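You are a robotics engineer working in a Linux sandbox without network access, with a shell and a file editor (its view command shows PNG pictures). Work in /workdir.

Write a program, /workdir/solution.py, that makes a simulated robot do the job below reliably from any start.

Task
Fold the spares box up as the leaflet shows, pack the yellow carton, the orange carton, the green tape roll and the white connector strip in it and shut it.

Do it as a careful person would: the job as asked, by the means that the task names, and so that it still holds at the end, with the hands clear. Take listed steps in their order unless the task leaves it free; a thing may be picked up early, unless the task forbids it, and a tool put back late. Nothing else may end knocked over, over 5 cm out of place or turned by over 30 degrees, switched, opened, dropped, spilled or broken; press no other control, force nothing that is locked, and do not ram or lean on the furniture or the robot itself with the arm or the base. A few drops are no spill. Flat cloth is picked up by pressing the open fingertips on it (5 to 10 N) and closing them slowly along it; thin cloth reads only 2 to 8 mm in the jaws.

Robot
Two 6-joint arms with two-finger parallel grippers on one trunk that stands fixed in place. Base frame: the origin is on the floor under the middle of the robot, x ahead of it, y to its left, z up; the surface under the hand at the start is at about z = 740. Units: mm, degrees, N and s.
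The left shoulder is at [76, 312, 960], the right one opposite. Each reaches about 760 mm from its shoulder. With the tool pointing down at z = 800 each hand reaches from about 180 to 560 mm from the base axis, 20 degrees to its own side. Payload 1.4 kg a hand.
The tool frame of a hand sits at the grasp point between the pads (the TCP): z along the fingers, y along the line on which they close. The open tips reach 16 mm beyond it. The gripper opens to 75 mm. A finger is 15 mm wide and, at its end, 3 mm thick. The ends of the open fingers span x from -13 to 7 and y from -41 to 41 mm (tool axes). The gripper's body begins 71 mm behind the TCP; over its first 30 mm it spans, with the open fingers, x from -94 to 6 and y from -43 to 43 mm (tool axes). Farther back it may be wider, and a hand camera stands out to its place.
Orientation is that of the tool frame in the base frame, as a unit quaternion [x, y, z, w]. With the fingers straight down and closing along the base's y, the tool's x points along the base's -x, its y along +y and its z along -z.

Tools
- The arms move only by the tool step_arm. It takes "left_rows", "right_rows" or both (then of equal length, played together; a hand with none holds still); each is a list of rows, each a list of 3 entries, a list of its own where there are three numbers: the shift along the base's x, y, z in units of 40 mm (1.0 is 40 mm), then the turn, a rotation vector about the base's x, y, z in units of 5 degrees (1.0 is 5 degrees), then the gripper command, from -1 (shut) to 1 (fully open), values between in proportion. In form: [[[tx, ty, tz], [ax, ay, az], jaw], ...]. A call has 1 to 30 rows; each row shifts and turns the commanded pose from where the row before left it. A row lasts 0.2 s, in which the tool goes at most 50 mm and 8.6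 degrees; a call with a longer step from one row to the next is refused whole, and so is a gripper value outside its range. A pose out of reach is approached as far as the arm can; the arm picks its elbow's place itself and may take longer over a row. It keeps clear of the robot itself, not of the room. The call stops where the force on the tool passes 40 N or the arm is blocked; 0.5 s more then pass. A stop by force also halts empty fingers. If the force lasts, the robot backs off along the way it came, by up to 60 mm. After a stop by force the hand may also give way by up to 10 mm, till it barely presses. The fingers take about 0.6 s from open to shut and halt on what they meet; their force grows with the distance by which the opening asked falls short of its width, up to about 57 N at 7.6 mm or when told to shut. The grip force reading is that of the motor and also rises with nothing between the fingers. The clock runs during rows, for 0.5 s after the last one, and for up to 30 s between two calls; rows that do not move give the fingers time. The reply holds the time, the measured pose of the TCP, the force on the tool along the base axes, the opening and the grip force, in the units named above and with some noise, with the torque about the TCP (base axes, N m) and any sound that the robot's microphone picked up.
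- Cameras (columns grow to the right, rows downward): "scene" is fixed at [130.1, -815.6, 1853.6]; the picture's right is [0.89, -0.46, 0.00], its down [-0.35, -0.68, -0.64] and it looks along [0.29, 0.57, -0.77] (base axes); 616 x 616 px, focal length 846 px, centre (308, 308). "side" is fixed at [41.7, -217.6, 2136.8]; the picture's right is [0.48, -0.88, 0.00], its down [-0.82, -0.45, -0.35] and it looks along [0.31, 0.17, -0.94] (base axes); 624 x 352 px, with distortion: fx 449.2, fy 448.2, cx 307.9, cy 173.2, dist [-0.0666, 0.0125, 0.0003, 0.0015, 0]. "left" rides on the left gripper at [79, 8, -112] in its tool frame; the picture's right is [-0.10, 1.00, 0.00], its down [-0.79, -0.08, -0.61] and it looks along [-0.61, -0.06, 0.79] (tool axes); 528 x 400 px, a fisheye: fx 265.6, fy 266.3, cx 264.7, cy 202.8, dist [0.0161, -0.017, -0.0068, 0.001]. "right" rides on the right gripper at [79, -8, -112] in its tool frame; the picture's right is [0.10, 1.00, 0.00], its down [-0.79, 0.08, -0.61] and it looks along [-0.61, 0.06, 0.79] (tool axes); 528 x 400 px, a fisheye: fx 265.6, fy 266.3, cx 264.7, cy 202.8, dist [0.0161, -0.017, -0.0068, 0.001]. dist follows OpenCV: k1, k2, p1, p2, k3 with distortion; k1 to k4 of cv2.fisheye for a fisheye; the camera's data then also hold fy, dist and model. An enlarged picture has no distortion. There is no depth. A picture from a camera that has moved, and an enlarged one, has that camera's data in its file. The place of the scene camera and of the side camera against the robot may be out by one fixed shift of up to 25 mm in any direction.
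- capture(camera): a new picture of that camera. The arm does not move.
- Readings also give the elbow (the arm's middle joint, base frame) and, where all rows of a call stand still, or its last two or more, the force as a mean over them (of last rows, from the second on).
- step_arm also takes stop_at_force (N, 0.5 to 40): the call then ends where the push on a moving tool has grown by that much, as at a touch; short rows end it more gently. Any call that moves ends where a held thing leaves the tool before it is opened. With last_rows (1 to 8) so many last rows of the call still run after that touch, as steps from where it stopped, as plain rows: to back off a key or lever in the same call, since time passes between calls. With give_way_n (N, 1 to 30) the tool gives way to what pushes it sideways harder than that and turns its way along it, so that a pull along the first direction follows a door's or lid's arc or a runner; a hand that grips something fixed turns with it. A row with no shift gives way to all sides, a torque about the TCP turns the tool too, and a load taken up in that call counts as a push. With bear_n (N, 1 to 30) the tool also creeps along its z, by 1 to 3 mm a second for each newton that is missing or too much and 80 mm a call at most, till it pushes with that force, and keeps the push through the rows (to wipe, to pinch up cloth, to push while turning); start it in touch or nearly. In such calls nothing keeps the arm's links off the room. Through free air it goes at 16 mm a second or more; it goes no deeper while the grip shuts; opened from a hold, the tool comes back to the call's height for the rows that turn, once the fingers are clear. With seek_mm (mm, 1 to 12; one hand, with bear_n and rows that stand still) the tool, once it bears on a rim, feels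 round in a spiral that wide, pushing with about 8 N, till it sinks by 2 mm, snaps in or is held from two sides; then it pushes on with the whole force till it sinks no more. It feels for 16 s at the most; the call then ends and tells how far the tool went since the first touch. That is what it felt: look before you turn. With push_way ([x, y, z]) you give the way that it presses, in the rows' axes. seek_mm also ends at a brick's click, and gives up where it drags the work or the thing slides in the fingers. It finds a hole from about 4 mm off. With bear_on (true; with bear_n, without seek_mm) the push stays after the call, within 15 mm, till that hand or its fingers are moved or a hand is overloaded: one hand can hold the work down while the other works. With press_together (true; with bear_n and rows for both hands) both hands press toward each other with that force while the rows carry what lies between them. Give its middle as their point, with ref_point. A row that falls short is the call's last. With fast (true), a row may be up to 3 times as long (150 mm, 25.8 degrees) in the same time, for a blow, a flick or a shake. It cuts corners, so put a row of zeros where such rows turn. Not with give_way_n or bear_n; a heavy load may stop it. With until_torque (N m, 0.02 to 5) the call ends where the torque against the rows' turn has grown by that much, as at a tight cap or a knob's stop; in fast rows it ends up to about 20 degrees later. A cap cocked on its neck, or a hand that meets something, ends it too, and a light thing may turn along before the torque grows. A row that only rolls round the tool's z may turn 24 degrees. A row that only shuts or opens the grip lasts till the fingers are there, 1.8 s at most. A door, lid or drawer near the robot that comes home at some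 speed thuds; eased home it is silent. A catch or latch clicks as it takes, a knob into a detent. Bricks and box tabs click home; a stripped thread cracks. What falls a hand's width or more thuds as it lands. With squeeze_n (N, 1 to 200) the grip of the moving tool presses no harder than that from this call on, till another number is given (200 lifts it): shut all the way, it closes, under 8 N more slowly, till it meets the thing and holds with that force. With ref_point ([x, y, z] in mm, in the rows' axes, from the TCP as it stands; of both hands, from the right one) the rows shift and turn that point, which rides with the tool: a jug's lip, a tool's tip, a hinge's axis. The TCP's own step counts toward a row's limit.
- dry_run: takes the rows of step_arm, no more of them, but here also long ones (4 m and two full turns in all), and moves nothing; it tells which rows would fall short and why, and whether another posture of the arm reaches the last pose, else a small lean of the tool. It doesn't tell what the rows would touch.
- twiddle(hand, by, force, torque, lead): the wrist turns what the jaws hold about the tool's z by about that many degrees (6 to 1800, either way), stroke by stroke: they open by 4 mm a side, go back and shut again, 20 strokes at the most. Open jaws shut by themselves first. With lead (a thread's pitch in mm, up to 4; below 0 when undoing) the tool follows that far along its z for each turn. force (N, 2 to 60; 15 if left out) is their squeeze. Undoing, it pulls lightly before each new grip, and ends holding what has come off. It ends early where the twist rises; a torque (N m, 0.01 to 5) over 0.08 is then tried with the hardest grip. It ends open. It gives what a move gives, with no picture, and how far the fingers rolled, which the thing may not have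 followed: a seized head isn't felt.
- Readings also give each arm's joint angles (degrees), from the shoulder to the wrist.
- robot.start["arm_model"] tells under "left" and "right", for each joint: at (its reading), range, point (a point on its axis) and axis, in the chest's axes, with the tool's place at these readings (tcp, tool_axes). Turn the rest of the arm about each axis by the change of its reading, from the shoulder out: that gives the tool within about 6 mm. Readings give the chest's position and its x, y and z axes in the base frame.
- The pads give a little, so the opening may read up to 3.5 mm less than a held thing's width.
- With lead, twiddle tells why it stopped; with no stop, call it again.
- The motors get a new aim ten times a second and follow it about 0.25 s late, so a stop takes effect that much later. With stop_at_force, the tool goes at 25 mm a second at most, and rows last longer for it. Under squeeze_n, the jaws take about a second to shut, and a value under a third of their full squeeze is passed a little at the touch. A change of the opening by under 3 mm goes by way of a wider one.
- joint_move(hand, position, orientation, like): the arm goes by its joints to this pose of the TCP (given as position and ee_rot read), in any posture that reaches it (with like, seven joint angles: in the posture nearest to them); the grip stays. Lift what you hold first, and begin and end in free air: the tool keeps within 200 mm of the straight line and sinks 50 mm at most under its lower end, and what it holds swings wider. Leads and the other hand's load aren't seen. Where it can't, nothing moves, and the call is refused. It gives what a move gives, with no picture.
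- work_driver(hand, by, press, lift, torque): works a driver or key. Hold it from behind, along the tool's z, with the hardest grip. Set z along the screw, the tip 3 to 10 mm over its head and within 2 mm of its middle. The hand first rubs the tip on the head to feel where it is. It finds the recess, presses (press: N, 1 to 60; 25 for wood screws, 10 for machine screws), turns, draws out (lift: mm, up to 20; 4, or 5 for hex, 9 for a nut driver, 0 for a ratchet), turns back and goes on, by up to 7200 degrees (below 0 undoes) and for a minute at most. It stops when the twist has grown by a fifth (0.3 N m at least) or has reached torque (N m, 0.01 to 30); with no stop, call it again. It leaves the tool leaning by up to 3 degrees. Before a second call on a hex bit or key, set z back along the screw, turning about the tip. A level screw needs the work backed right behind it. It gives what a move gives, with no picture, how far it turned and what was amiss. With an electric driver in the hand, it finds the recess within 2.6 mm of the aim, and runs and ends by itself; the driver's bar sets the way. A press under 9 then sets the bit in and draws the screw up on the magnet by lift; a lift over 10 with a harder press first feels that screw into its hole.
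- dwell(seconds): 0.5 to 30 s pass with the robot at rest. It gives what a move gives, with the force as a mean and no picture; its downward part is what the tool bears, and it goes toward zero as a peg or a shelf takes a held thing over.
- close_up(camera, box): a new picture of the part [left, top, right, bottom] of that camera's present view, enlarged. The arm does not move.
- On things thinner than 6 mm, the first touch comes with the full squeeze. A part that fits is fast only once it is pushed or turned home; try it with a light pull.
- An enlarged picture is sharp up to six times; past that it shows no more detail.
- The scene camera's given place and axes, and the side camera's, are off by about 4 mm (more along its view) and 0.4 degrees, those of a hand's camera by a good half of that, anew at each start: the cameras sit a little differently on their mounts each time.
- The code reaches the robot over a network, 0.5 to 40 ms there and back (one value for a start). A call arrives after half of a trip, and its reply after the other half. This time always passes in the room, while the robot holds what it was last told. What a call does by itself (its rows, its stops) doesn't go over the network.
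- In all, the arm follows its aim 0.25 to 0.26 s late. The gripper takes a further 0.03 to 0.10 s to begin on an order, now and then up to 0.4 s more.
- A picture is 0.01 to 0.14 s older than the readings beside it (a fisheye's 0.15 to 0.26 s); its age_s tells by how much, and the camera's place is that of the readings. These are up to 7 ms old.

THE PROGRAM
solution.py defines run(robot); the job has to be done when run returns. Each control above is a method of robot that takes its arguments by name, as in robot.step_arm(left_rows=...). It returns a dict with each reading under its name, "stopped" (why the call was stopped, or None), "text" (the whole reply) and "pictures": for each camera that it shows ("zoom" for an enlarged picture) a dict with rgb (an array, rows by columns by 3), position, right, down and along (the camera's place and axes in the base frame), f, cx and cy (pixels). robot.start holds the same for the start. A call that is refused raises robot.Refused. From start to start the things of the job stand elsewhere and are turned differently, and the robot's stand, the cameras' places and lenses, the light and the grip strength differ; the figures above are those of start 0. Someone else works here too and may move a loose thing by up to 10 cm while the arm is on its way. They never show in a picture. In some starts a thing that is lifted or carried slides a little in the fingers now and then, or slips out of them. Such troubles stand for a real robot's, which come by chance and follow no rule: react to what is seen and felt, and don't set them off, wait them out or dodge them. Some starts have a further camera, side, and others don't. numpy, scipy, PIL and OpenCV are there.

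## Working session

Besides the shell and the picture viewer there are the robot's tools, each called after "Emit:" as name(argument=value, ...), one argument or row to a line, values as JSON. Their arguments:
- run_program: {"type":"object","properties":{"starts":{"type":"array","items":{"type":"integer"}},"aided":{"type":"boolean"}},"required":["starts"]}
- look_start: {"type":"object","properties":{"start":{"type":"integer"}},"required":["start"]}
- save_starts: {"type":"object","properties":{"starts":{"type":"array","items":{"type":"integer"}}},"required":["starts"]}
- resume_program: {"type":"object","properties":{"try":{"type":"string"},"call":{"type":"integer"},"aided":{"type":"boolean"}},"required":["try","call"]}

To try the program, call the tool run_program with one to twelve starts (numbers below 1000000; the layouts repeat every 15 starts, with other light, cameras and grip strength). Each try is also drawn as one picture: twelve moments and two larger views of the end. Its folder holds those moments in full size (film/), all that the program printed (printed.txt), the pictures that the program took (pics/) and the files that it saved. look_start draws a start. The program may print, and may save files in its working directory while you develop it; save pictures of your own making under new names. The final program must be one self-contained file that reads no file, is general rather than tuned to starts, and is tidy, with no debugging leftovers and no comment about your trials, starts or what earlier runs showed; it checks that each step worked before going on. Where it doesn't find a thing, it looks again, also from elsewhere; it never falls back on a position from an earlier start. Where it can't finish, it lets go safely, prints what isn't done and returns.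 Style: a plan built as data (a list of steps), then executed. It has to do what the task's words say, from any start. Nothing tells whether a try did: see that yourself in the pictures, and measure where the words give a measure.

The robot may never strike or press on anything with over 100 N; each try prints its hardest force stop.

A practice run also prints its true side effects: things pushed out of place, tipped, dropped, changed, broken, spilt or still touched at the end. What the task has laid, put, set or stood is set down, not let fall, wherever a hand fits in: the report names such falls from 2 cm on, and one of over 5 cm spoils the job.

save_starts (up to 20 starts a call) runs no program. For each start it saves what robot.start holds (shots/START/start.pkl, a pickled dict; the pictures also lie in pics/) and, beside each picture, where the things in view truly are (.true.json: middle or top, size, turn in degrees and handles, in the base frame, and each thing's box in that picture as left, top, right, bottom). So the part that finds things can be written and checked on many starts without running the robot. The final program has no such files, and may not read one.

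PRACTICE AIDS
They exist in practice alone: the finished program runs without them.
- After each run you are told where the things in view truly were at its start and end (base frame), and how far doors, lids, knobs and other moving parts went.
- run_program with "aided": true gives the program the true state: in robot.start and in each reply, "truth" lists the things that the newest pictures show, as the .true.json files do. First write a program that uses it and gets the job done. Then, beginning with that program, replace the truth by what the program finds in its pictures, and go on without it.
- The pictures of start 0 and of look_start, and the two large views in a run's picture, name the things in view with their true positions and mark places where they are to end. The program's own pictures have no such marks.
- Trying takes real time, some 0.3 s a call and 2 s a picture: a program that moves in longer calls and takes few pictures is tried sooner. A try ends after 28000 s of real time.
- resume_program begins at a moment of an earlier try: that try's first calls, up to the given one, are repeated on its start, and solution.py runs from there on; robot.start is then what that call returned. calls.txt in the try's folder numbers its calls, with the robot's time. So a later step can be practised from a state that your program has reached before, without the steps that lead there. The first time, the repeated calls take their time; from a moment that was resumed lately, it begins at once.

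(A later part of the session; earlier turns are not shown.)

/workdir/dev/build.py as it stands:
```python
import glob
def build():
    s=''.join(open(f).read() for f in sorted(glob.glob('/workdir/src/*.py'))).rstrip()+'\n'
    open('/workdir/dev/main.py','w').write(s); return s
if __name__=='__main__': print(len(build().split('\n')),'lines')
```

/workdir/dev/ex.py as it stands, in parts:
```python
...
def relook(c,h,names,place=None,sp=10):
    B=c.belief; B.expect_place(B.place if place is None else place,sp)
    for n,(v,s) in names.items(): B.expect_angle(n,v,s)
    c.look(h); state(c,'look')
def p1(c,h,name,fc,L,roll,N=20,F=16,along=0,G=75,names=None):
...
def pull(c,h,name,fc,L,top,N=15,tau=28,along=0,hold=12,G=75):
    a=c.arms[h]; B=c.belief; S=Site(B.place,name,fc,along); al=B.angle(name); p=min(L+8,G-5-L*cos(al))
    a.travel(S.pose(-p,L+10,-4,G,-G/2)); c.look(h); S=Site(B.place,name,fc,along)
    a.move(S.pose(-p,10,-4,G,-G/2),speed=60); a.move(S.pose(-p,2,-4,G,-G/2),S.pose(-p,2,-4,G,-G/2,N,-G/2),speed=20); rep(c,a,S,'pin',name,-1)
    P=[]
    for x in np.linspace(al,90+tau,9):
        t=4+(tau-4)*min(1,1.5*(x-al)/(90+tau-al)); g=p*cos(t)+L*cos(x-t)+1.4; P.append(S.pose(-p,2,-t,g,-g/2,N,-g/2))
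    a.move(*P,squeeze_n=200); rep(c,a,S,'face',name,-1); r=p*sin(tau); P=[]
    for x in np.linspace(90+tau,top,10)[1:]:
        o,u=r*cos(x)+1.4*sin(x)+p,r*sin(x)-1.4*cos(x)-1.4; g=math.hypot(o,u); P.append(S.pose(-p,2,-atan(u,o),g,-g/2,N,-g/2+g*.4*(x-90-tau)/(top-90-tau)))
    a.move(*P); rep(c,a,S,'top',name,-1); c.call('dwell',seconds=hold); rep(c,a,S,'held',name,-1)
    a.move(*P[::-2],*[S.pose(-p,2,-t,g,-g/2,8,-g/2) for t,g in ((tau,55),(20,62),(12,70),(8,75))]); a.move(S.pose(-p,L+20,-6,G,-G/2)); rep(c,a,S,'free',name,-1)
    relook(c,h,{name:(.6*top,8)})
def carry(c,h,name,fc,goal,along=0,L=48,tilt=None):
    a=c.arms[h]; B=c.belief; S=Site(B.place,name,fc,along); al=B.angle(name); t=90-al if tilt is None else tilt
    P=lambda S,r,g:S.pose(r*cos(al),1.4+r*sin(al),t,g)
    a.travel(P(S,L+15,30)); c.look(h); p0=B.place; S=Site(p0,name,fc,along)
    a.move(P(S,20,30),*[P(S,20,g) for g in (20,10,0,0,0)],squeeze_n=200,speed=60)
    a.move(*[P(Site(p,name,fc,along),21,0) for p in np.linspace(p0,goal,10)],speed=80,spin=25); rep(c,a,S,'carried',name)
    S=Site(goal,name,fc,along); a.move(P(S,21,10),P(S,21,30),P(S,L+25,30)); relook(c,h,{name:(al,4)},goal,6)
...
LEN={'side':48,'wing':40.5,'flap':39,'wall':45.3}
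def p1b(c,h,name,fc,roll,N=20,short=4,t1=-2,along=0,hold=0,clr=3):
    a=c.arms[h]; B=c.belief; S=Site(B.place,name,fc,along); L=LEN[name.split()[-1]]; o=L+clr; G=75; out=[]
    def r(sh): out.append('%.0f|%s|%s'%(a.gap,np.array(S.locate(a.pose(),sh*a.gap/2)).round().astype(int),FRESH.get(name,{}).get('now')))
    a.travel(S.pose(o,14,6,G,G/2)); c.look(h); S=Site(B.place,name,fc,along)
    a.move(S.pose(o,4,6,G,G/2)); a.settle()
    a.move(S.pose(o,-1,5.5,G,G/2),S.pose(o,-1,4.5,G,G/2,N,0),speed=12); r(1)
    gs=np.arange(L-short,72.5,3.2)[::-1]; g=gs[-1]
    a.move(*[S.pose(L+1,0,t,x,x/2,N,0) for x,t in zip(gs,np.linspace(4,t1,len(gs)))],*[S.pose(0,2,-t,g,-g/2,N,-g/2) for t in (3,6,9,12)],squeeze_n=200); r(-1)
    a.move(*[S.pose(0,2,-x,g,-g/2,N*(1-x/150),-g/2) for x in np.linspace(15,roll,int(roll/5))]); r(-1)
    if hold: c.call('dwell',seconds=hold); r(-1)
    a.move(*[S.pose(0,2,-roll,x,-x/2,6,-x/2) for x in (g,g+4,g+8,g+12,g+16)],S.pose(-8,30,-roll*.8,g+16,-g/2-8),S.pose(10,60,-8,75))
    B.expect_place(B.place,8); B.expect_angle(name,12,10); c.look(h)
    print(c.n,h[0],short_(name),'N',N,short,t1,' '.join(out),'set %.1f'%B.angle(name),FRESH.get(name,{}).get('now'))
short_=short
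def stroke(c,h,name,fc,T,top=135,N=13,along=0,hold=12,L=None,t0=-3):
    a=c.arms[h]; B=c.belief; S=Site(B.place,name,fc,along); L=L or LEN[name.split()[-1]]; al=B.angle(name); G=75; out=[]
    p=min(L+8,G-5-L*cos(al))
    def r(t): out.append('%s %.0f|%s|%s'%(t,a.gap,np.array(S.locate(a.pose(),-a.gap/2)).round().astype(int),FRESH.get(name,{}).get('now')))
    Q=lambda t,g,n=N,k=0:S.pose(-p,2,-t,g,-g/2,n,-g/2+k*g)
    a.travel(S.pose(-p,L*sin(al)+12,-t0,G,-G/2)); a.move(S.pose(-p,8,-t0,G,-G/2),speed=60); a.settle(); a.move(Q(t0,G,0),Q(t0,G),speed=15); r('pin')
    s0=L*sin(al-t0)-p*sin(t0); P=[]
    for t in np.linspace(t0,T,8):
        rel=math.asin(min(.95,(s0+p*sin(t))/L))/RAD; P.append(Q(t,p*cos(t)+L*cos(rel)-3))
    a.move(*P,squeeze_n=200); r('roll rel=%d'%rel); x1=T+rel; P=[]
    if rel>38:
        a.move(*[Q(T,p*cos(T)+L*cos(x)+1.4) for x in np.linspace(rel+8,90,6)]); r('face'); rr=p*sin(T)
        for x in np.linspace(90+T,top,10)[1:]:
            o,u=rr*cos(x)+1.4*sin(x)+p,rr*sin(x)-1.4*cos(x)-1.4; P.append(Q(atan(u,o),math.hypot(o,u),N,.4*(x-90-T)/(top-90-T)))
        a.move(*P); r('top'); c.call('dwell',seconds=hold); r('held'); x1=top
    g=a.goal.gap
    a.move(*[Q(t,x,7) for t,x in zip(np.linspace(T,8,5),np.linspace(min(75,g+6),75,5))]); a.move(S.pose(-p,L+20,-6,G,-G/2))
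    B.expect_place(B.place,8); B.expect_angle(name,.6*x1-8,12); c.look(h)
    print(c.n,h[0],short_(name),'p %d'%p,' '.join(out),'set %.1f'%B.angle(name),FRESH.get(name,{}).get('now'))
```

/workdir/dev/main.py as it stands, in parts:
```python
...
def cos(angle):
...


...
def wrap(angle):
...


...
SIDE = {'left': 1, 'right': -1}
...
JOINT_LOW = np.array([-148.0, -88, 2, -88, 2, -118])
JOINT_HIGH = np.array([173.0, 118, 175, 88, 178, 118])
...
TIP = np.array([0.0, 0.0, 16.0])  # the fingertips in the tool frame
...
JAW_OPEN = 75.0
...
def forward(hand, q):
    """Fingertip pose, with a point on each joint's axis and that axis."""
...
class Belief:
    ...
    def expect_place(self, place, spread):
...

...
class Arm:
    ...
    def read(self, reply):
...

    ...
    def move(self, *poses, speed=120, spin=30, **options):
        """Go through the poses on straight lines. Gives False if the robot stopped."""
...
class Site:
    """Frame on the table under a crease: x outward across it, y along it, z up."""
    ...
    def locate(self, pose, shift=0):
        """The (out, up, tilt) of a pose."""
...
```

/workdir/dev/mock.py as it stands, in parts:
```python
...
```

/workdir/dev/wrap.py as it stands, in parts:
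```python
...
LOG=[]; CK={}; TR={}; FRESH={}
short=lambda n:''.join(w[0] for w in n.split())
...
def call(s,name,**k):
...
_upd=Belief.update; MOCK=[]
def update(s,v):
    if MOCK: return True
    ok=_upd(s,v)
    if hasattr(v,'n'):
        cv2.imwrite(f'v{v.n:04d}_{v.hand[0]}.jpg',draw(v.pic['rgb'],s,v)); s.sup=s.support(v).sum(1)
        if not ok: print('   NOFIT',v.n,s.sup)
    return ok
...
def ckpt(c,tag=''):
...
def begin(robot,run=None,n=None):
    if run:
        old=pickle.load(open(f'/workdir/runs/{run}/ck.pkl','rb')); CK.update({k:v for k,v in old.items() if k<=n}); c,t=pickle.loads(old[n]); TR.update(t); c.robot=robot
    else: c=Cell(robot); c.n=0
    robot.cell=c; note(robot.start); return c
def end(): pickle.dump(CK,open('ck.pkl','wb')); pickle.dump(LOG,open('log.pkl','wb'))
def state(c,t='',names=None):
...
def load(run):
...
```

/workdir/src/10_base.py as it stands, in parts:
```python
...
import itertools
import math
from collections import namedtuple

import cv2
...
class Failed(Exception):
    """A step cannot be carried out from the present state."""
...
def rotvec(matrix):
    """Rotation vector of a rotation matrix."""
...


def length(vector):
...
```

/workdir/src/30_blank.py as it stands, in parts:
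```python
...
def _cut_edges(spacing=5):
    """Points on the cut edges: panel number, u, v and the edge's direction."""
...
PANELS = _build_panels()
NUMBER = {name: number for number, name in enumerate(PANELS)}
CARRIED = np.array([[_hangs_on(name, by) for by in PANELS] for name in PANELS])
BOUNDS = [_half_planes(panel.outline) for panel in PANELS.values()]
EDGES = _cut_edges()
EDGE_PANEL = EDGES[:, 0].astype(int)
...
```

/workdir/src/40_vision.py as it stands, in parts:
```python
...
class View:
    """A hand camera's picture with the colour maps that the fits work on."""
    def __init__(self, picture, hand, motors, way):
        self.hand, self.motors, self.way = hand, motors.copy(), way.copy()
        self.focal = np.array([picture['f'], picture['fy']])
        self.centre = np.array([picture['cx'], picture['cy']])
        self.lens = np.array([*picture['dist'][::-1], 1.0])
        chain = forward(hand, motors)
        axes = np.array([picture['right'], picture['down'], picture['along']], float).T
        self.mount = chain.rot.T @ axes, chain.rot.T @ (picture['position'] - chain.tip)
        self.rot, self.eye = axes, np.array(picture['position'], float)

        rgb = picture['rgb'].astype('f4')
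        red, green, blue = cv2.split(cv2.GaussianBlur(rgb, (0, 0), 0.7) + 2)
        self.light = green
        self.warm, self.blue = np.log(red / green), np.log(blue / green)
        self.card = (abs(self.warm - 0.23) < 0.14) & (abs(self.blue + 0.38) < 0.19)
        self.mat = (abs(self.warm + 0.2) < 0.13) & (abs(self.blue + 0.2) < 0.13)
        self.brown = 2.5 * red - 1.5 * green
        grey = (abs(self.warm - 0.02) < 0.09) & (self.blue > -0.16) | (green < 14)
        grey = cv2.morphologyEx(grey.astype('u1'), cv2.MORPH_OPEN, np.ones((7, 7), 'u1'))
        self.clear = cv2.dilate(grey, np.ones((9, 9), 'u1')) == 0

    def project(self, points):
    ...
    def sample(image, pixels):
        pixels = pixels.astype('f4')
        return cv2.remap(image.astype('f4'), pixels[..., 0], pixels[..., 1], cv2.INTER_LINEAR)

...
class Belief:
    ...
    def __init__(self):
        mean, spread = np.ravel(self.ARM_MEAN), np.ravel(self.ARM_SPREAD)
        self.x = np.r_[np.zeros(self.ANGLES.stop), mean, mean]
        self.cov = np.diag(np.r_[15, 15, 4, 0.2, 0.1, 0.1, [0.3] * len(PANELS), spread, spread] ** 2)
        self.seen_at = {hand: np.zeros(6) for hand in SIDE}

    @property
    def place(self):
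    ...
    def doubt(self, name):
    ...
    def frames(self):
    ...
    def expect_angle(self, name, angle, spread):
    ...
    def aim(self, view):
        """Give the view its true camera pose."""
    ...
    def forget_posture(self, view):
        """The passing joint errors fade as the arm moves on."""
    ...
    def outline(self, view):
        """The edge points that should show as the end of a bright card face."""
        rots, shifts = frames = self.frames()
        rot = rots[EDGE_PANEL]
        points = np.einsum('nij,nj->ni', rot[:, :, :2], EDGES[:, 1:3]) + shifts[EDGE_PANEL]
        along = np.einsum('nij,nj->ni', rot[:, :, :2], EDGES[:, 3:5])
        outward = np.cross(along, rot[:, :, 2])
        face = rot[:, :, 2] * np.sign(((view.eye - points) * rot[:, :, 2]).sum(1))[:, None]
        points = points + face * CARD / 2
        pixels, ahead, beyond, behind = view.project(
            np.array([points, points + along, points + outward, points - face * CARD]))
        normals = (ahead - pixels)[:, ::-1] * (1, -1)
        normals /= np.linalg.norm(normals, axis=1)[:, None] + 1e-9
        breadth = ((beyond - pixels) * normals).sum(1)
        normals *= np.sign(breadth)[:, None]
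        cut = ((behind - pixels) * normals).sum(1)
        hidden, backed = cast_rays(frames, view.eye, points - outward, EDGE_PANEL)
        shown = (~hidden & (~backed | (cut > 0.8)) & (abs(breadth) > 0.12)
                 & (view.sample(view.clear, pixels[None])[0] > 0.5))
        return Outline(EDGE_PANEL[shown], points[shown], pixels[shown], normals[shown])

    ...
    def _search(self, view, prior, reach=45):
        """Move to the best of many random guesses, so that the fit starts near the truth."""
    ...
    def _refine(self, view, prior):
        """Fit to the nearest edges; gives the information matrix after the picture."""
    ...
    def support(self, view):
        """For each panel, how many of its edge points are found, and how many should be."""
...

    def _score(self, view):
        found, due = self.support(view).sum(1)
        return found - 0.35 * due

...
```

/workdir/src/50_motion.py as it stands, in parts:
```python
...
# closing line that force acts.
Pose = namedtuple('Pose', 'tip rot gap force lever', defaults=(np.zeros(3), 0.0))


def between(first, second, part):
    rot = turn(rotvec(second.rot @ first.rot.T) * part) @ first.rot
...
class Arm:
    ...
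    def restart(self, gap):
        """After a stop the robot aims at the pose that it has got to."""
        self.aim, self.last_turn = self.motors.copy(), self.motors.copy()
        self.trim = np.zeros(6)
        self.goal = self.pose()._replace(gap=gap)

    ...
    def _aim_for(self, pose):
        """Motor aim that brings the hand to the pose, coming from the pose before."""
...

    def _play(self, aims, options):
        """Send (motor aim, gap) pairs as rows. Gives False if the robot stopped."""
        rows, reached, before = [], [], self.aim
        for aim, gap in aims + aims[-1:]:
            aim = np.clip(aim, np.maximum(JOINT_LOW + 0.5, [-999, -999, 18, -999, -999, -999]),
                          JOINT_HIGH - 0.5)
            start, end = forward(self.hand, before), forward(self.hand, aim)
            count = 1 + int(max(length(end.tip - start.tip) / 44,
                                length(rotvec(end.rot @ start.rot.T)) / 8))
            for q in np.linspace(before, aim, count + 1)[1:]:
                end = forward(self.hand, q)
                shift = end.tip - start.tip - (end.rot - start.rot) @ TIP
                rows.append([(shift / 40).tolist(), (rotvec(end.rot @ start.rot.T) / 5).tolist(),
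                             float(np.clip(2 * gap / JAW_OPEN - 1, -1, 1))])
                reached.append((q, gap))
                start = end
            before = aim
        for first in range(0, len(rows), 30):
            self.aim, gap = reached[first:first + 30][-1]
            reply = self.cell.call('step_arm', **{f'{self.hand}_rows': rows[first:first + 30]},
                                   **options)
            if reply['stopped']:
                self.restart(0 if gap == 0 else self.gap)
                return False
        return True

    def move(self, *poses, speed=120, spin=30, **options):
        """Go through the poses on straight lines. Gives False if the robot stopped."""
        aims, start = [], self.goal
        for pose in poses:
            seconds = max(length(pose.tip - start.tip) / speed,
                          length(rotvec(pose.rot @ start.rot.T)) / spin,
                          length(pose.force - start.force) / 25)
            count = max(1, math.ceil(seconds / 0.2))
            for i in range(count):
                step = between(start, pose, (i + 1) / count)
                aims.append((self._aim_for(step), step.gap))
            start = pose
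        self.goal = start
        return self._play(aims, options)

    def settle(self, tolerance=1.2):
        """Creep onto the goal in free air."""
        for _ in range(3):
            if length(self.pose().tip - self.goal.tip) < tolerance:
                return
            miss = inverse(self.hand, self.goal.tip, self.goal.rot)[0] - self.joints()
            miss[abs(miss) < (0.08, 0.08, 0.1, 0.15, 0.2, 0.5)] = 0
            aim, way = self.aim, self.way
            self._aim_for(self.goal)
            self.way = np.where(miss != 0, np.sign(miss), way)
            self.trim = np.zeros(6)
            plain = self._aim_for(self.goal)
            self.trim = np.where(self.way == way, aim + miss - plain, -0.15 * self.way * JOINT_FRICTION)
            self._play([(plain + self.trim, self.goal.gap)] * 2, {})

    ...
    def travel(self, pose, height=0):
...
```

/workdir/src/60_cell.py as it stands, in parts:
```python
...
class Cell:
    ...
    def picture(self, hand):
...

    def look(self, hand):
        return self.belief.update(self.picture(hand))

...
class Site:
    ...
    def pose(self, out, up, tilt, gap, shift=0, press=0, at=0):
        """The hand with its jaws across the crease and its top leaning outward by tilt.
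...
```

View /workdir/dev/a.png

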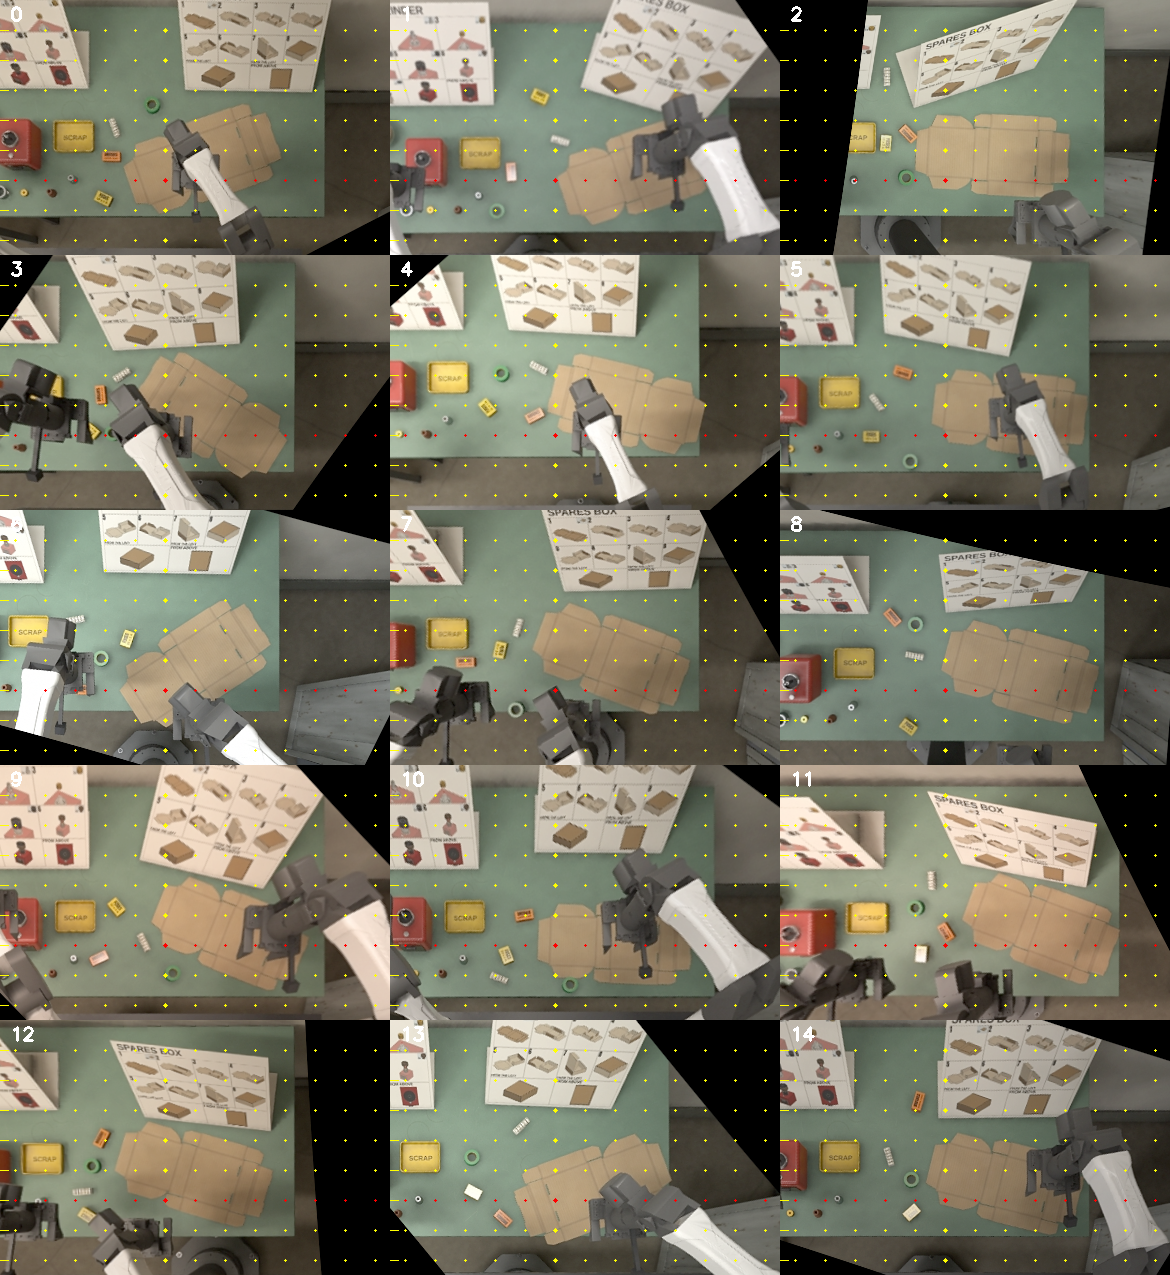

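```bash
cd /workdir && python3 - <<'EOF'
import re
p='src/40_vision.py'; s=open(p).read()
i=s.index("    def _score(self, view):")
s=s[:i]+'''    def _misfit(self, view):
        """How many pixels show the mat where card should be, or card where none should be."""
        drawn = np.zeros(view.card.shape, 'u1')
        for rim, rot, shift in zip(RIMS, *self.frames()):
            cv2.fillPoly(drawn, [np.rint(view.project(rim @ rot[:, :2].T + shift)).astype('i4')], 1)
        return np.count_nonzero(np.where(drawn, view.mat, view.card))

    def _score(self, view):
        found, due = self.support(view).sum(1)
        return found - 0.35 * due

    def _fit(self, view, prior):
        """The better of two searches, each refined."""
        fits = []
        for _ in range(2):
            self._search(view, prior)
            information = self._refine(view, prior)
            fits.append((self._score(view), self.x.copy(), information))
            _, best, information = max(fits, key=lambda fit: fit[0])
            self.x = best.copy()
        return information

    def _scan(self, view, name, expected):
        """Try a fold at all the angles that it can have."""
        index, scores = self.ANGLES.start + NUMBER[name], {}
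        for angle in np.arange(-6, 136, 2.0):
            self.x[index] = angle
            scores[angle] = (self._score(view) - 0.004 * self._misfit(view)
                             - 0.05 * abs(angle - expected))
        self.expect_angle(name, max(scores, key=scores.get), 4)

    def update(self, view, loose=()):
        """Take a picture in, with the loose folds at any angle. False if it doesn't match."""
        self.forget_posture(view)
        before, cov = self.x.copy(), self.cov.copy()
        prior = before.copy()
        if loose:
            self.heeded = ~CARRIED[:, [NUMBER[name] for name in loose]].any(1)
            self._fit(view, prior)
            self.heeded[:] = True
            for name in list(loose) * min(2, len(loose)):
                index = self.ANGLES.start + NUMBER[name]
                self._scan(view, name, before[index])
                prior[index] = self.x[index]
        information = self._fit(view, prior)
        found, due = self.support(view).sum(1)
        matched = found >= 30 and found >= 0.5 * due
        if matched:
            cov = np.linalg.inv(information)
            self.cov = (cov + cov.T) / 2
        else:
            self.x, self.cov = before, cov
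        self.aim(view)
        return matched

'''
s=s.replace("""        self.seen_at = {hand: np.zeros(6) for hand in SIDE}
""","""        self.seen_at = {hand: np.zeros(6) for hand in SIDE}
        self.heeded = np.ones(len(PANELS), bool)
""")
s=s.replace("""& (abs(breadth) > 0.12)
""","""& (abs(breadth) > 0.12) & self.heeded[EDGE_PANEL]
""")
s=s.replace("""        self.clear = cv2.dilate(grey, np.ones((9, 9), 'u1')) == 0
""","""        self.clear = (cv2.dilate(grey, np.ones((9, 9), 'u1')) == 0).astype('f4')
""").replace("image.astype('f4'), pixels","image.astype('f4', copy=False), pixels").replace("pixels[..., 0], pixels[..., 1], cv2.INTER_LINEAR)","pixels, None, cv2.INTER_LINEAR)")
open(p,'w').write(s)
p='src/30_blank.py'; s=open(p).read()
s=s.replace("EDGES = _cut_edges()","""RIMS = [np.linspace(panel.outline, np.roll(panel.outline, -1, 0), 6, axis=1).reshape(-1, 2)
        for panel in PANELS.values()]
EDGES = _cut_edges()""")
open(p,'w').write(s)
p='src/60_cell.py'; s=open(p).read()
s=s.replace("""    def look(self, hand):
        return self.belief.update(self.picture(hand))""","""    def look(self, hand, loose=()):
        return self.belief.update(self.picture(hand), loose)""")
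open(p,'w').write(s)
p='dev/wrap.py'; s=open(p).read()
s=s.replace("def update(s,v):","def update(s,v,loose=()):").replace("_upd(s,v)","_upd(s,v,loose); LOG and LOG[-1].update(loose=loose)").replace("c.robot=robot\n    else","c.robot=robot; c.belief.heeded=np.ones(15,bool)\n    else")
open(p,'w').write(s)
p='dev/ex.py'; s=open(p).read()
s=s.replace("B.expect_angle(name,12,10); c.look(h)","B.expect_angle(name,12,10); c.look(h,[name])").replace("S.pose(10,60,-8,75))","S.pose(10,85,-8,75))").replace("clr=3","clr=8")
s=s.replace("B.expect_angle(name,.6*x1-8,12); c.look(h)","B.expect_angle(name,.6*x1-8,12); c.look(h,[name])").replace("p*cos(t)+L*cos(rel)-3))","p*cos(t)+L*cos(rel)-2)); P[-1]=P[-1]._replace(gap=P[-1].gap-9)").replace("a.move(*P,squeeze_n=200); r('roll","a.move(*[P[0]]*5,squeeze_n=F); r('sq'); a.move(*P); r('roll").replace("L=None,t0=-3)","L=None,t0=-3,F=9)").replace("for x in np.linspace(rel+8,90,6)]);","for x in np.linspace(rel+15,90,6)],squeeze_n=200);").replace("a.move(S.pose(-p,L+20,-6,G,-G/2))\n    B.exp","a.move(S.pose(-p,L+10,-6,G,-G/2),S.pose(0,90,-12,G))\n    B.exp")
s=s.replace("    c.look(h); state(c,'look')","    c.look(h,list(names)); state(c,'look')")
open(p,'w').write(s)
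EOF
cat > dev/vt.py <<'EOF'
import sys,glob; sys.path.insert(0,'/workdir/dev')
import build; build.build()
from wrap import *
import wrap
for run in sys.argv[1:]:
  for l in load(run):
    B=pickle.loads(l['belief']); B.heeded=np.ones(15,bool); loose=l.get('loose') or [n for n in PANELS if B.doubt(n)>6]
    if not loose: continue
    v=View(l['pic'],l['hand'],l['motors'],l['way']); t=time.time(); ok=B.update(v,loose); sup=B.support(v)
    print(run[:3],l['n'],ok,'%.1fs'%(time.time()-t),sup.sum(1),[(short(n),round(B.angle(n),1),l['truth'].get(n,{}).get('now'),*sup[:,NUMBER[n]].astype(int).tolist()) for n in loose].__repr__().replace('np.float64',''))
EOF
python3 dev/vt.py 043_start14 042_start13 042_start9 040_start14
cat > solution.py <<'EOF'
import sys
sys.path.insert(0,'/workdir/dev')
from ex import *
def run(robot):
  c=begin(robot,'036_start14',10); B=c.belief
  try:
    p1b(c,'right','left side',1,30,N=14)
    stroke(c,'right','left side',1,30,N=16)
    stroke(c,'right','left side',1,34,top=165,N=18)
    carry(c,'right','left side',1,np.array([400,-265,-5.]))
    ckpt(c)
    p1b(c,'right','right side',-1,50,N=14)
    stroke(c,'right','right side',-1,45,top=160,N=16)
    state(c); ckpt(c)
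  finally: end()
EOF
python3 dev/mock.py 14 | tail -3
```

```text
043 20 True 0.3s [204. 208.] [('ls', (10.6), 10.0, 31, 31)]
043 29 True 0.3s [224. 230.] [('ls', (13.6), 10.0, 31, 31)]
043 38 True 0.2s [225. 230.] [('ls', (15.7), 11.1, 31, 31)]
043 48 True 0.2s [226. 230.] [('ls', (23.1), 20.8, 32, 32)]
043 56 True 0.2s [222. 236.] [('rs', (-1.8), 0.1, 31, 31)]
043 66 True 0.2s [217. 233.] [('rs', (2.9), 0.2, 31, 31)]
042 21 True 0.2s [178. 205.] [('rs', (9.6), 8.6, 27, 27)]
042 33 True 0.2s [196. 229.] [('iw', (5.8), 6.5, 45, 45)]
042 45 True 0.2s [126. 126.] [('rlw', (5.9), 8.6, 32, 32)]
042 56 True 0.2s [174. 191.] [('lf', (10.0), 8.5, 42, 42)]
042 21 True 0.3s [212. 260.] [('ls', (9.3), 9.5, 31, 31)]
042 32 True 0.2s [222. 252.] [('rs', (7.5), 8.4, 31, 31)]
042 43 True 0.2s [204. 233.] [('iw', (7.4), 6.8, 45, 45)]
040 75 True 0.2s [201. 217.] [('ls', (65.6), 66.5, 31, 31)]
040 85 True 0.2s [190. 233.] [('ls', (80.2), 80.1, 30, 31)]
040 95 True 0.2s [185. 224.] [('ls', (79.7), 80.2, 29, 31)]
040 105 True 0.2s [184. 222.] [('ls', (79.9), 80.2, 29, 31)]
62  [ 400. -265.   -5.] (443.0, -263.0, -14.0, 0) rs=88/? ls=91/0 [290. 298.]
CK 62 
MOCK OK
```

Emit:
resume_program(
  try="036_start14",
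  call=10,
  aided=true,
)

```text
start 14: the program crashed; ended at 78 s after 33 calls; force stops 1, the hardest at 40 N; side effects: none; picture: runs/044_start14/film.png
truly, at the start (base frame, mm): spares box middle [443.0, -263.0, 741.0], turned -14.0 degrees; yellow carton middle [357.0, 113.0, 749.0], turned 131.0 degrees; spares box inside top [443.0, -261.0, 743.0], turned -14.0 degrees; orange carton middle [723.0, 91.0, 749.0], turned -16.0 degrees; green tape roll middle [465.0, 114.0, 749.0], turned 155.0 degrees; white connector strip middle [542.0, 188.0, 748.0], turned -163.0 degrees; brass thumb nut middle [355.0, 515.0, 747.0], turned -90.0 degrees; spares box left side middle [335.0, -236.0, 741.0], turned to 0.0 degrees (shut 90.0, open 0.0); rusty burr middle [355.0, 425.0, 755.0], turned -90.0 degrees; ring burr middle [355.0, 590.0, 752.0], turned -90.0 degrees; coffee grinder middle [495.0, 515.0, 808.0], turned -90.0 degrees; spares box left back ear middle [361.0, -134.0, 741.0], turned to 0.0 degrees (shut 90.0, open 0.0); spares box back wall middle [468.0, -160.0, 741.0], turned to -0.0 degrees (shut 90.0, open 0.0); spares box left front ear middle [309.0, -341.0, 741.0], turned to -0.0 degrees (shut 90.0, open 0.0); spares box front wall middle [417.0, -366.0, 741.0], turned to -0.0 degrees (shut 90.0, open 0.0); new burr middle [400.0, 355.0, 755.0], turned -90.0 degrees
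truly, at the end (base frame, mm): spares box middle [442.0, -263.0, 741.0], turned -14.0 degrees; yellow carton middle [357.0, 113.0, 749.0], turned 131.0 degrees; spares box inside top [442.0, -261.0, 743.0], turned -14.0 degrees; orange carton middle [723.0, 91.0, 749.0], turned -16.0 degrees; green tape roll middle [465.0, 114.0, 749.0], turned 155.0 degrees; white connector strip middle [542.0, 188.0, 748.0], turned -163.0 degrees; spares box left side middle [335.0, -236.0, 745.0], turned to 9.1 degrees (shut 90.0, open 0.0); spares box left front ear middle [309.0, -340.0, 745.0], turned to 0.2 degrees (shut 90.0, open 0.0); spares box left back ear middle [361.0, -134.0, 745.0], turned to 0.0 degrees (shut 90.0, open 0.0); spares box front wall middle [416.0, -365.0, 742.0], turned to 0.2 degrees (shut 90.0, open 0.0); spares box back wall middle [468.0, -160.0, 742.0], turned to 0.0 degrees (shut 90.0, open 0.0); spares box wall top middle [409.0, -392.0, 742.0], turned to -0.0 degrees (shut 90.0, open 0.0); spares box inner wall middle [403.0, -418.0, 742.0], turned to -0.0 degrees (shut 90.0, open 0.0); spares box right side middle [549.0, -290.0, 742.0], turned to 0.0 degrees (shut 90.0, open 0.0); spares box left lid wing middle [396.0, -35.0, 742.0], turned to 0.0 degrees (shut 90.0, open 0.0); rusty burr middle [355.0, 425.0, 755.0], turned -90.0 degrees
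truly, parts that move: spares box left side turns from 90 (shut) to 0 (open) degrees: 0 at the start, 0 to 9.1 on the way, 9.1 at the end; spares box left back ear turns from 90 (shut) to 0 (open) degrees: 0 at the start, 0 to 0 on the way, 0 at the end; spares box back wall turns from 90 (shut) to 0 (open) degrees: -0 at the start, -0 to 0.1 on the way, 0 at the end; spares box left front ear turns from 90 (shut) to 0 (open) degrees: -0 at the start, -0 to 0.3 on the way, 0.2 at the end; spares box front wall turns from 90 (shut) to 0 (open) degrees: -0 at the start, -0 to 0.2 on the way, 0.2 at the end; spares box wall top turns from 90 (shut) to 0 (open) degrees: -0 at the start, -0 to -0 on the way, -0 at the end; spares box inner wall turns from 90 (shut) to 0 (open) degrees: 0 at the start, 0 to 0 on the way, -0 at the end; spares box left lid wing turns from 90 (shut) to 0 (open) degrees: 0 at the start, 0 to 0 on the way, 0 at the end
   !! 18 stopped in row 6 (right hand): the force on the tool passed its limit at 40 N (the reading 
21 r ls N 14 4 -2 75|[59 -4  4]|0.0 54|[-6 -1  2]|0.6 44|[ -4  -3 -29]|1.0 set 1.3 1.0
32 r ls p 22 pin 75|[-18  -1   2]|0.9 sq 70|[-18  -2   1]|1.0 roll rel=19 54|[-23  -2 -29]|5.7 set 6.3 5.7
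43 r ls p 22 pin 75|[-17  -2   2]|5.7 sq 67|[-18  -1   2]|5.9 roll rel=26 50|[-20  -4 -34]|9.1 set 11.4 9.1
Traceback (most recent call last):
  File "solution.py", line 10, in run
    carry(c,'right','left side',1,np.array([400,-265,-5.]))
    ~~~~~^^^^^^^^^^^^^^^^^^^^^^^^^^^^^^^^^^^^^^^^^^^^^^^^^^
  File "/workdir/dev/ex.py", line 62, in carry
    a.travel(P(S,L+15,30)); c.look(h); p0=B.place; S=Site(p0,name,fc,along)
    ~~~~~~~~^^^^^^^^^^^^^^
  File "/workdir/dev/main.py", line 709, in travel
    if not self.move(*path, speed=200, spin=38):
           ~~~~~~~~~^^^^^^^^^^^^^^^^^^^^^^^^^^^
  File "/workdir/dev/main.py", line 673, in move
    aims.append((self._aim_for(step), step.gap))
                 ~~~~~~~~~~~~~^^^^^^
  File "/workdir/dev/main.py", line 626, in _aim_for
    raise Failed(f'{pose.tip.round()} is out of the {self.hand} hand\'s reach')
main.Failed: [ 300. -226.  754.] is out of the right hand's reach
```

```bash
cd /workdir && python3 - <<'EOF'
p='src/50_motion.py'; s=open(p).read()
i=s.index("    def _play(self"); j=s.index("    def settle(self")
s=s[:i]+'''    def _play(self, aims, options):
        """Send (motor aim, gap) pairs as rows. Gives how many were done before any stop."""
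        rows, reached, before = [], [], self.aim
        for number, (aim, gap) in enumerate(aims + aims[-1:]):
            aim = np.clip(aim, AIM_LOW, AIM_HIGH)
            if abs(gap - self.asked_gap) > LEAST_JAW_STEP or gap in (0, JAW_OPEN):
                self.asked_gap = gap
            start, end = forward(self.hand, before), forward(self.hand, aim)
            count = 1 + int(max(length(end.tip - start.tip) / 44,
                                length(rotvec(end.rot @ start.rot.T)) / 8))
            for q in np.linspace(before, aim, count + 1)[1:]:
                end = forward(self.hand, q)
                shift = end.tip - start.tip - (end.rot - start.rot) @ TIP
                rows.append([(shift / 40).tolist(), (rotvec(end.rot @ start.rot.T) / 5).tolist(),
                             float(np.clip(2 * self.asked_gap / JAW_OPEN - 1, -1, 1))])
                reached.append((q, self.asked_gap, min(number, len(aims) - 1)))
                start = end
            before = aim
        for first in range(0, len(rows), 30):
            self.aim = reached[first:first + 30][-1][0]
            reply = self.cell.call('step_arm', **{f'{self.hand}_rows': rows[first:first + 30]},
                                   **options)
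            if reply['stopped']:
                row = re.search(r'row (\\d+)', reply['stopped'])
                _, gap, done = reached[first:first + (int(row[1]) if row else 30)][-1]
                self.restart(gap)
                return done
        return len(aims)

    def move(self, *poses, speed=120, spin=30, jolts=0, **options):
        """Go through the poses on straight lines, going on after so many stops at most.

        Gives False if the robot stopped short of the last pose.
        """
        steps = []
        for start, pose in zip((self.goal, *poses), poses):
            seconds = max(length(pose.tip - start.tip) / speed,
                          length(rotvec(pose.rot @ start.rot.T)) / spin,
                          length(pose.force - start.force) / 25)
            count = max(1, math.ceil(seconds / 0.2))
            steps += [between(start, pose, i / count) for i in range(1, count)] + [pose]
        for _ in range(jolts + 1):
            aims = [(self._aim_for(step), step.gap) for step in steps]
            self.goal = steps[-1]
            steps = steps[self._play(aims, options):]
            if not steps:
                return True
        return False

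    def work(self, *poses, **options):
        """Move in touch with something, where a short jolt may stop the robot."""
        if not self.move(*poses, jolts=2, **options):
            raise Failed(f'the {self.hand} hand met too much force')

'''+s[j:]
s=s.replace('''defaults=(np.zeros(3), 0.0))
''','''defaults=(np.zeros(3), 0.0))
AIM_LOW, AIM_HIGH = JOINT_LOW + (0.5, 0.5, 16, 0.5, 0.5, 0.5), JOINT_HIGH - 0.5
LEAST_JAW_STEP = 3.05
''')
open(p,'w').write(s)
p='src/10_base.py'; s=open(p).read(); s=s.replace("import math\n","import math\nimport re\n"); open(p,'w').write(s)
p='src/50_motion.py'; s=open(p).read()
s=s.replace("        self.trim = np.zeros(6)\n        self.goal = self.pose()","        self.trim, self.asked_gap = np.zeros(6), gap\n        self.goal = self.pose()"); open(p,'w').write(s)
p='dev/wrap.py'; s=open(p).read(); s=s.replace("c.belief.heeded=np.ones(15,bool)","c.belief.heeded=np.ones(15,bool); [a.__dict__.setdefault('asked_gap',a.goal.gap) for a in c.arms.values()]").replace("[:90]","[:150]"); open(p,'w').write(s)
EOF
cat >> dev/ex.py <<'EOF'
def p1c(c,h,name,fc,roll,N=18,short=5,along=0,hold=6,clr=7,n0=8,L=None,names=None):
    a=c.arms[h]; B=c.belief; S=Site(B.place,name,fc,along); L=L or LEN[name.split()[-1]]; o=L+clr; G=75; out=[]; names=names or [name]
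    def r(sh): out.append('%.0f|%s|%s'%(a.gap,np.array(S.locate(a.pose(),sh*a.gap/2)).round().astype(int),[FRESH.get(n,{}).get('now') for n in names]))
    a.travel(S.pose(o,14,6,G,G/2)); c.look(h); S=Site(B.place,name,fc,along)
    a.move(S.pose(o,4,6,G,G/2)); a.settle()
    a.work(S.pose(o,-1,5.5,G,G/2),S.pose(o,-1,4.5,G,G/2,n0,5),speed=12)
    gs=np.arange(L-short,72.5,3.2)[::-1]; g=gs[-1]
    a.work(*[S.pose(np.interp(x,(L+6,72),(L+1,o)),-1,t,x,x/2,n0,0) for x,t in zip(gs[:-1],np.linspace(4,0,len(gs)))],squeeze_n=200); r(-1)
    a.work(*[S.pose(0,2,-t,g if t>3 else gs[-2],-g/2,N,-g/2*min(1,t/3)) for t in (1,3,6,9,12)]); r(-1)
    for t0,t1 in ((12,25),(25,38),(38,roll)):
      if t0<roll: a.work(*[S.pose(0,2,-x,g,-g/2,N,-g/2) for x in np.linspace(t0,min(t1,roll),4)[1:]]); r(-1)
    if hold: c.call('dwell',seconds=hold); r(-1)
    a.work(*[S.pose(0,2,-t,g,-g/2,6,-g/2) for t in np.linspace(roll,roll*.4,4)],*[S.pose(0,2,-roll*.4,x,-x/2,2,-x/2) for x in (g+4,g+8,g+12,g+16)],S.pose(0,50,-roll*.4,g+16,-g/2-8),S.pose(10,85,-12,75))
    B.expect_place(B.place,8); B.expect_angle(name,12,10); c.look(h,names)
    print(c.n,h[0],short_(name),'N',N,short,' '.join(out),'set',['%.1f/%s'%(B.angle(n),FRESH.get(n,{}).get('now')) for n in names])
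EOF
cat > solution.py <<'EOF'
import sys
sys.path.insert(0,'/workdir/dev')
from ex import *
def run(robot):
  c=begin(robot,'036_start14',10); B=c.belief
  try:
    for n,fc,T,F in (('left side',1,30,20),('right side',-1,52,16),('inner wall',1,52,16),('left lid wing',1,40,16)):
      try:
        p1c(c,'right',n,fc,T,names=[n] if 'wall' not in n else ['wall top',n])
        if B.angle(n)>5 and 'wall' not in n: stroke(c,'right',n,fc,min(T,34),N=18,F=F,top=160)
      except Failed as e: print(n,e)
    state(c); ckpt(c)
  finally: end()
EOF
python3 dev/mock.py 14 | cut -c1-100
```

```text
21 r ls N 18 5 46|[ 3 -1  0]|[0.0] 43|[  0   2 -12]|[0.0] 43|[  0   2 -25]|[0.0] 43|[  0   2 -30]|[0
29 r ls p 23 pin 75|[-23   2   3]|0.0 sq 58|[-19   2   3]|0.0 roll rel=31 50|[-19   4 -30]|0.0 set 2
41 r rs N 18 5 46|[ 3 -1  0]|[None] 43|[  0   2 -12]|[None] 43|[  0   2 -25]|[None] 43|[  0   2 -38]
49 r rs p 23 pin 75|[-23   2   3]|None sq 58|[-19   2   3]|None roll rel=33 48|[-19   4 -34]|None se
inner wall the right hand cannot rise over [ 406. -411.  817.]
left lid wing [403. -31. 750.] is out of the right hand's reach
55  [ 443.9 -263.6  -14.5] (443.0, -263.0, -14.0, 0) rs=33/? ls=29/0 [290. 298.]
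CK 55 
MOCK OK
```

```bash
cd /workdir && sed -i "s/('inner wall',1,52,16),('left lid wing',1,40,16)/('inner wall',-1,52,16),('left lid wing',-1,40,16)/" solution.py && python3 dev/mock.py 14 | cut -c1-100 | tail -6
```

```text
49 r rs p 23 pin 75|[-23   2   3]|None sq 58|[-19   2   3]|None roll rel=33 48|[-19   4 -34]|None se
61 r iw N 18 5 44|[ 3 -1  0]|[None, None] 40|[  0   2 -12]|[None, None] 40|[  0   2 -25]|[None, None
left lid wing the right hand cannot rise over [409. -32. 817.]
61  [ 443.9 -263.6  -14.5] (443.0, -263.0, -14.0, 0) iw=12/? rs=33/? ls=29/0 [290. 298.]
CK 61 
MOCK OK
```

```bash
cd /workdir && sed -i "s/('left lid wing',-1,40,16)/('right lid wing',-1,50,16)/" solution.py && python3 dev/mock.py 14 | cut -c1-100 | tail -5
```

```text
61 r iw N 18 5 44|[ 3 -1  0]|[None, None] 40|[  0   2 -12]|[None, None] 40|[  0   2 -25]|[None, None
right lid wing [587. -78. 802.] is out of the right hand's reach
61  [ 443.9 -263.6  -14.5] (443.0, -263.0, -14.0, 0) iw=12/? rs=33/? ls=29/0 [290. 298.]
CK 61 
MOCK OK
```

Emit:
resume_program(
  try="036_start14",
  call=10,
  aided=true,
)

```text
start 14: the program ran to its end; ended at 130 s after 54 calls; force stops 0; side effects: none; picture: runs/045_start14/film.png
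truly, at the start (base frame, mm): spares box middle [443.0, -263.0, 741.0], turned -14.0 degrees; yellow carton middle [357.0, 113.0, 749.0], turned 131.0 degrees; spares box inside top [443.0, -261.0, 743.0], turned -14.0 degrees; orange carton middle [723.0, 91.0, 749.0], turned -16.0 degrees; green tape roll middle [465.0, 114.0, 749.0], turned 155.0 degrees; white connector strip middle [542.0, 188.0, 748.0], turned -163.0 degrees; brass thumb nut middle [355.0, 515.0, 747.0], turned -90.0 degrees; spares box left side middle [335.0, -236.0, 741.0], turned to 0.0 degrees (shut 90.0, open 0.0); rusty burr middle [355.0, 425.0, 755.0], turned -90.0 degrees; ring burr middle [355.0, 590.0, 752.0], turned -90.0 degrees; coffee grinder middle [495.0, 515.0, 808.0], turned -90.0 degrees; spares box left back ear middle [361.0, -134.0, 741.0], turned to 0.0 degrees (shut 90.0, open 0.0); spares box back wall middle [468.0, -160.0, 741.0], turned to -0.0 degrees (shut 90.0, open 0.0); spares box left front ear middle [309.0, -341.0, 741.0], turned to -0.0 degrees (shut 90.0, open 0.0); spares box front wall middle [417.0, -366.0, 741.0], turned to -0.0 degrees (shut 90.0, open 0.0); new burr middle [400.0, 355.0, 755.0], turned -90.0 degrees
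truly, at the end (base frame, mm): spares box middle [445.0, -262.0, 742.0], turned -14.0 degrees; yellow carton middle [357.0, 113.0, 749.0], turned 131.0 degrees; spares box inside top [445.0, -260.0, 743.0], turned -14.0 degrees; orange carton middle [723.0, 91.0, 749.0], turned -16.0 degrees; green tape roll middle [465.0, 114.0, 749.0], turned 155.0 degrees; white connector strip middle [542.0, 188.0, 748.0], turned -163.0 degrees; spares box inner wall middle [405.0, -417.0, 742.0], turned to 0.7 degrees (shut 90.0, open 0.0); spares box wall top middle [412.0, -391.0, 742.0], turned to -0.4 degrees (shut 90.0, open 0.0); spares box front wall middle [419.0, -365.0, 742.0], turned to -0.1 degrees (shut 90.0, open 0.0); spares box left front ear middle [314.0, -340.0, 753.0], turned to -0.0 degrees (shut 90.0, open 0.0); spares box right front ear middle [525.0, -394.0, 742.0], turned to 0.2 degrees (shut 90.0, open 0.0); spares box left side middle [340.0, -235.0, 752.0], turned to 26.8 degrees (shut 90.0, open 0.0); spares box right side middle [552.0, -289.0, 742.0], turned to 0.4 degrees (shut 90.0, open 0.0); rusty burr middle [355.0, 425.0, 755.0], turned -90.0 degrees; new burr middle [400.0, 355.0, 755.0], turned -90.0 degrees; spares box back wall middle [471.0, -160.0, 741.0], turned to 0.0 degrees (shut 90.0, open 0.0)
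truly, parts that move: spares box left side turns from 90 (shut) to 0 (open) degrees: 0 at the start, 0 to 59.1 on the way, 26.8 at the end; spares box left back ear turns from 90 (shut) to 0 (open) degrees: 0 at the start, 0 to 0 on the way, 0 at the end; spares box back wall turns from 90 (shut) to 0 (open) degrees: -0 at the start, -0 to 0.1 on the way, 0 at the end; spares box left front ear turns from 90 (shut) to 0 (open) degrees: -0 at the start, -0 to -0 on the way, -0 at the end; spares box front wall turns from 90 (shut) to 0 (open) degrees: -0 at the start, -0.2 to 0.5 on the way, -0.1 at the end; spares box wall top turns from 90 (shut) to 0 (open) degrees: -0 at the start, -0.4 to 0.2 on the way, -0.4 at the end; spares box inner wall turns from 90 (shut) to 0 (open) degrees: 0 at the start, 0 to 1.6 on the way, 0.7 at the end; spares box left lid wing turns from 90 (shut) to 0 (open) degrees: 0 at the start, 0 to 0.1 on the way, 0.1 at the end
23 r ls N 18 5 46|[ 0 -1  1]|[2.4] 45|[  0  -2 -12]|[15.4] 44|[ -2  -3 -24]|[28.0] 44|[ -2  -3 -29]|[33.3] 44|[ -2  -3 -30]|[33.5] set ['13.2/14.5']
34 r ls p 23 pin 74|[-17  -2   2]|14.5 sq 66|[-17  -2   1]|15.2 roll rel=33 51|[-16  -3 -31]|59.1 set 28.3 26.9
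49 r rs N 18 5 46|[-5 -4  2]|[1.2] 43|[ -7  -6 -11]|[0.4] 43|[ -9  -7 -23]|[0.4] 43|[-13 -10 -35]|[0.4] 42|[-13 -11 -49]|[0.4] 42|[-12 -11 -50]|[0.4] set ['1.5/0.4']
64 r iw N 18 5 45|[-2 -1  2]|[0.2, 1.6] 40|[  0  -3 -12]|[-0.4, 0.6] 40|[ -2  -4 -24]|[-0.4, 0.6] 39|[ -2  -4 -37]|[-0.4, 0.6] 39|[ -4  -5 -51]|[-0.4, 0.7] 39|[ -4  -5 -51]|[-0.4, 0.7] set ['-6.8/-0.4', '9.2/0.7']
right lid wing [593. -78. 800.] is out of the right hand's reach
64  [ 448.7 -261.6  -14.9] (445.0, -262.0, -14.0, 0) wt=-7/0 iw=9/1 ls=28/27 [203. 209.]
CK 64
```

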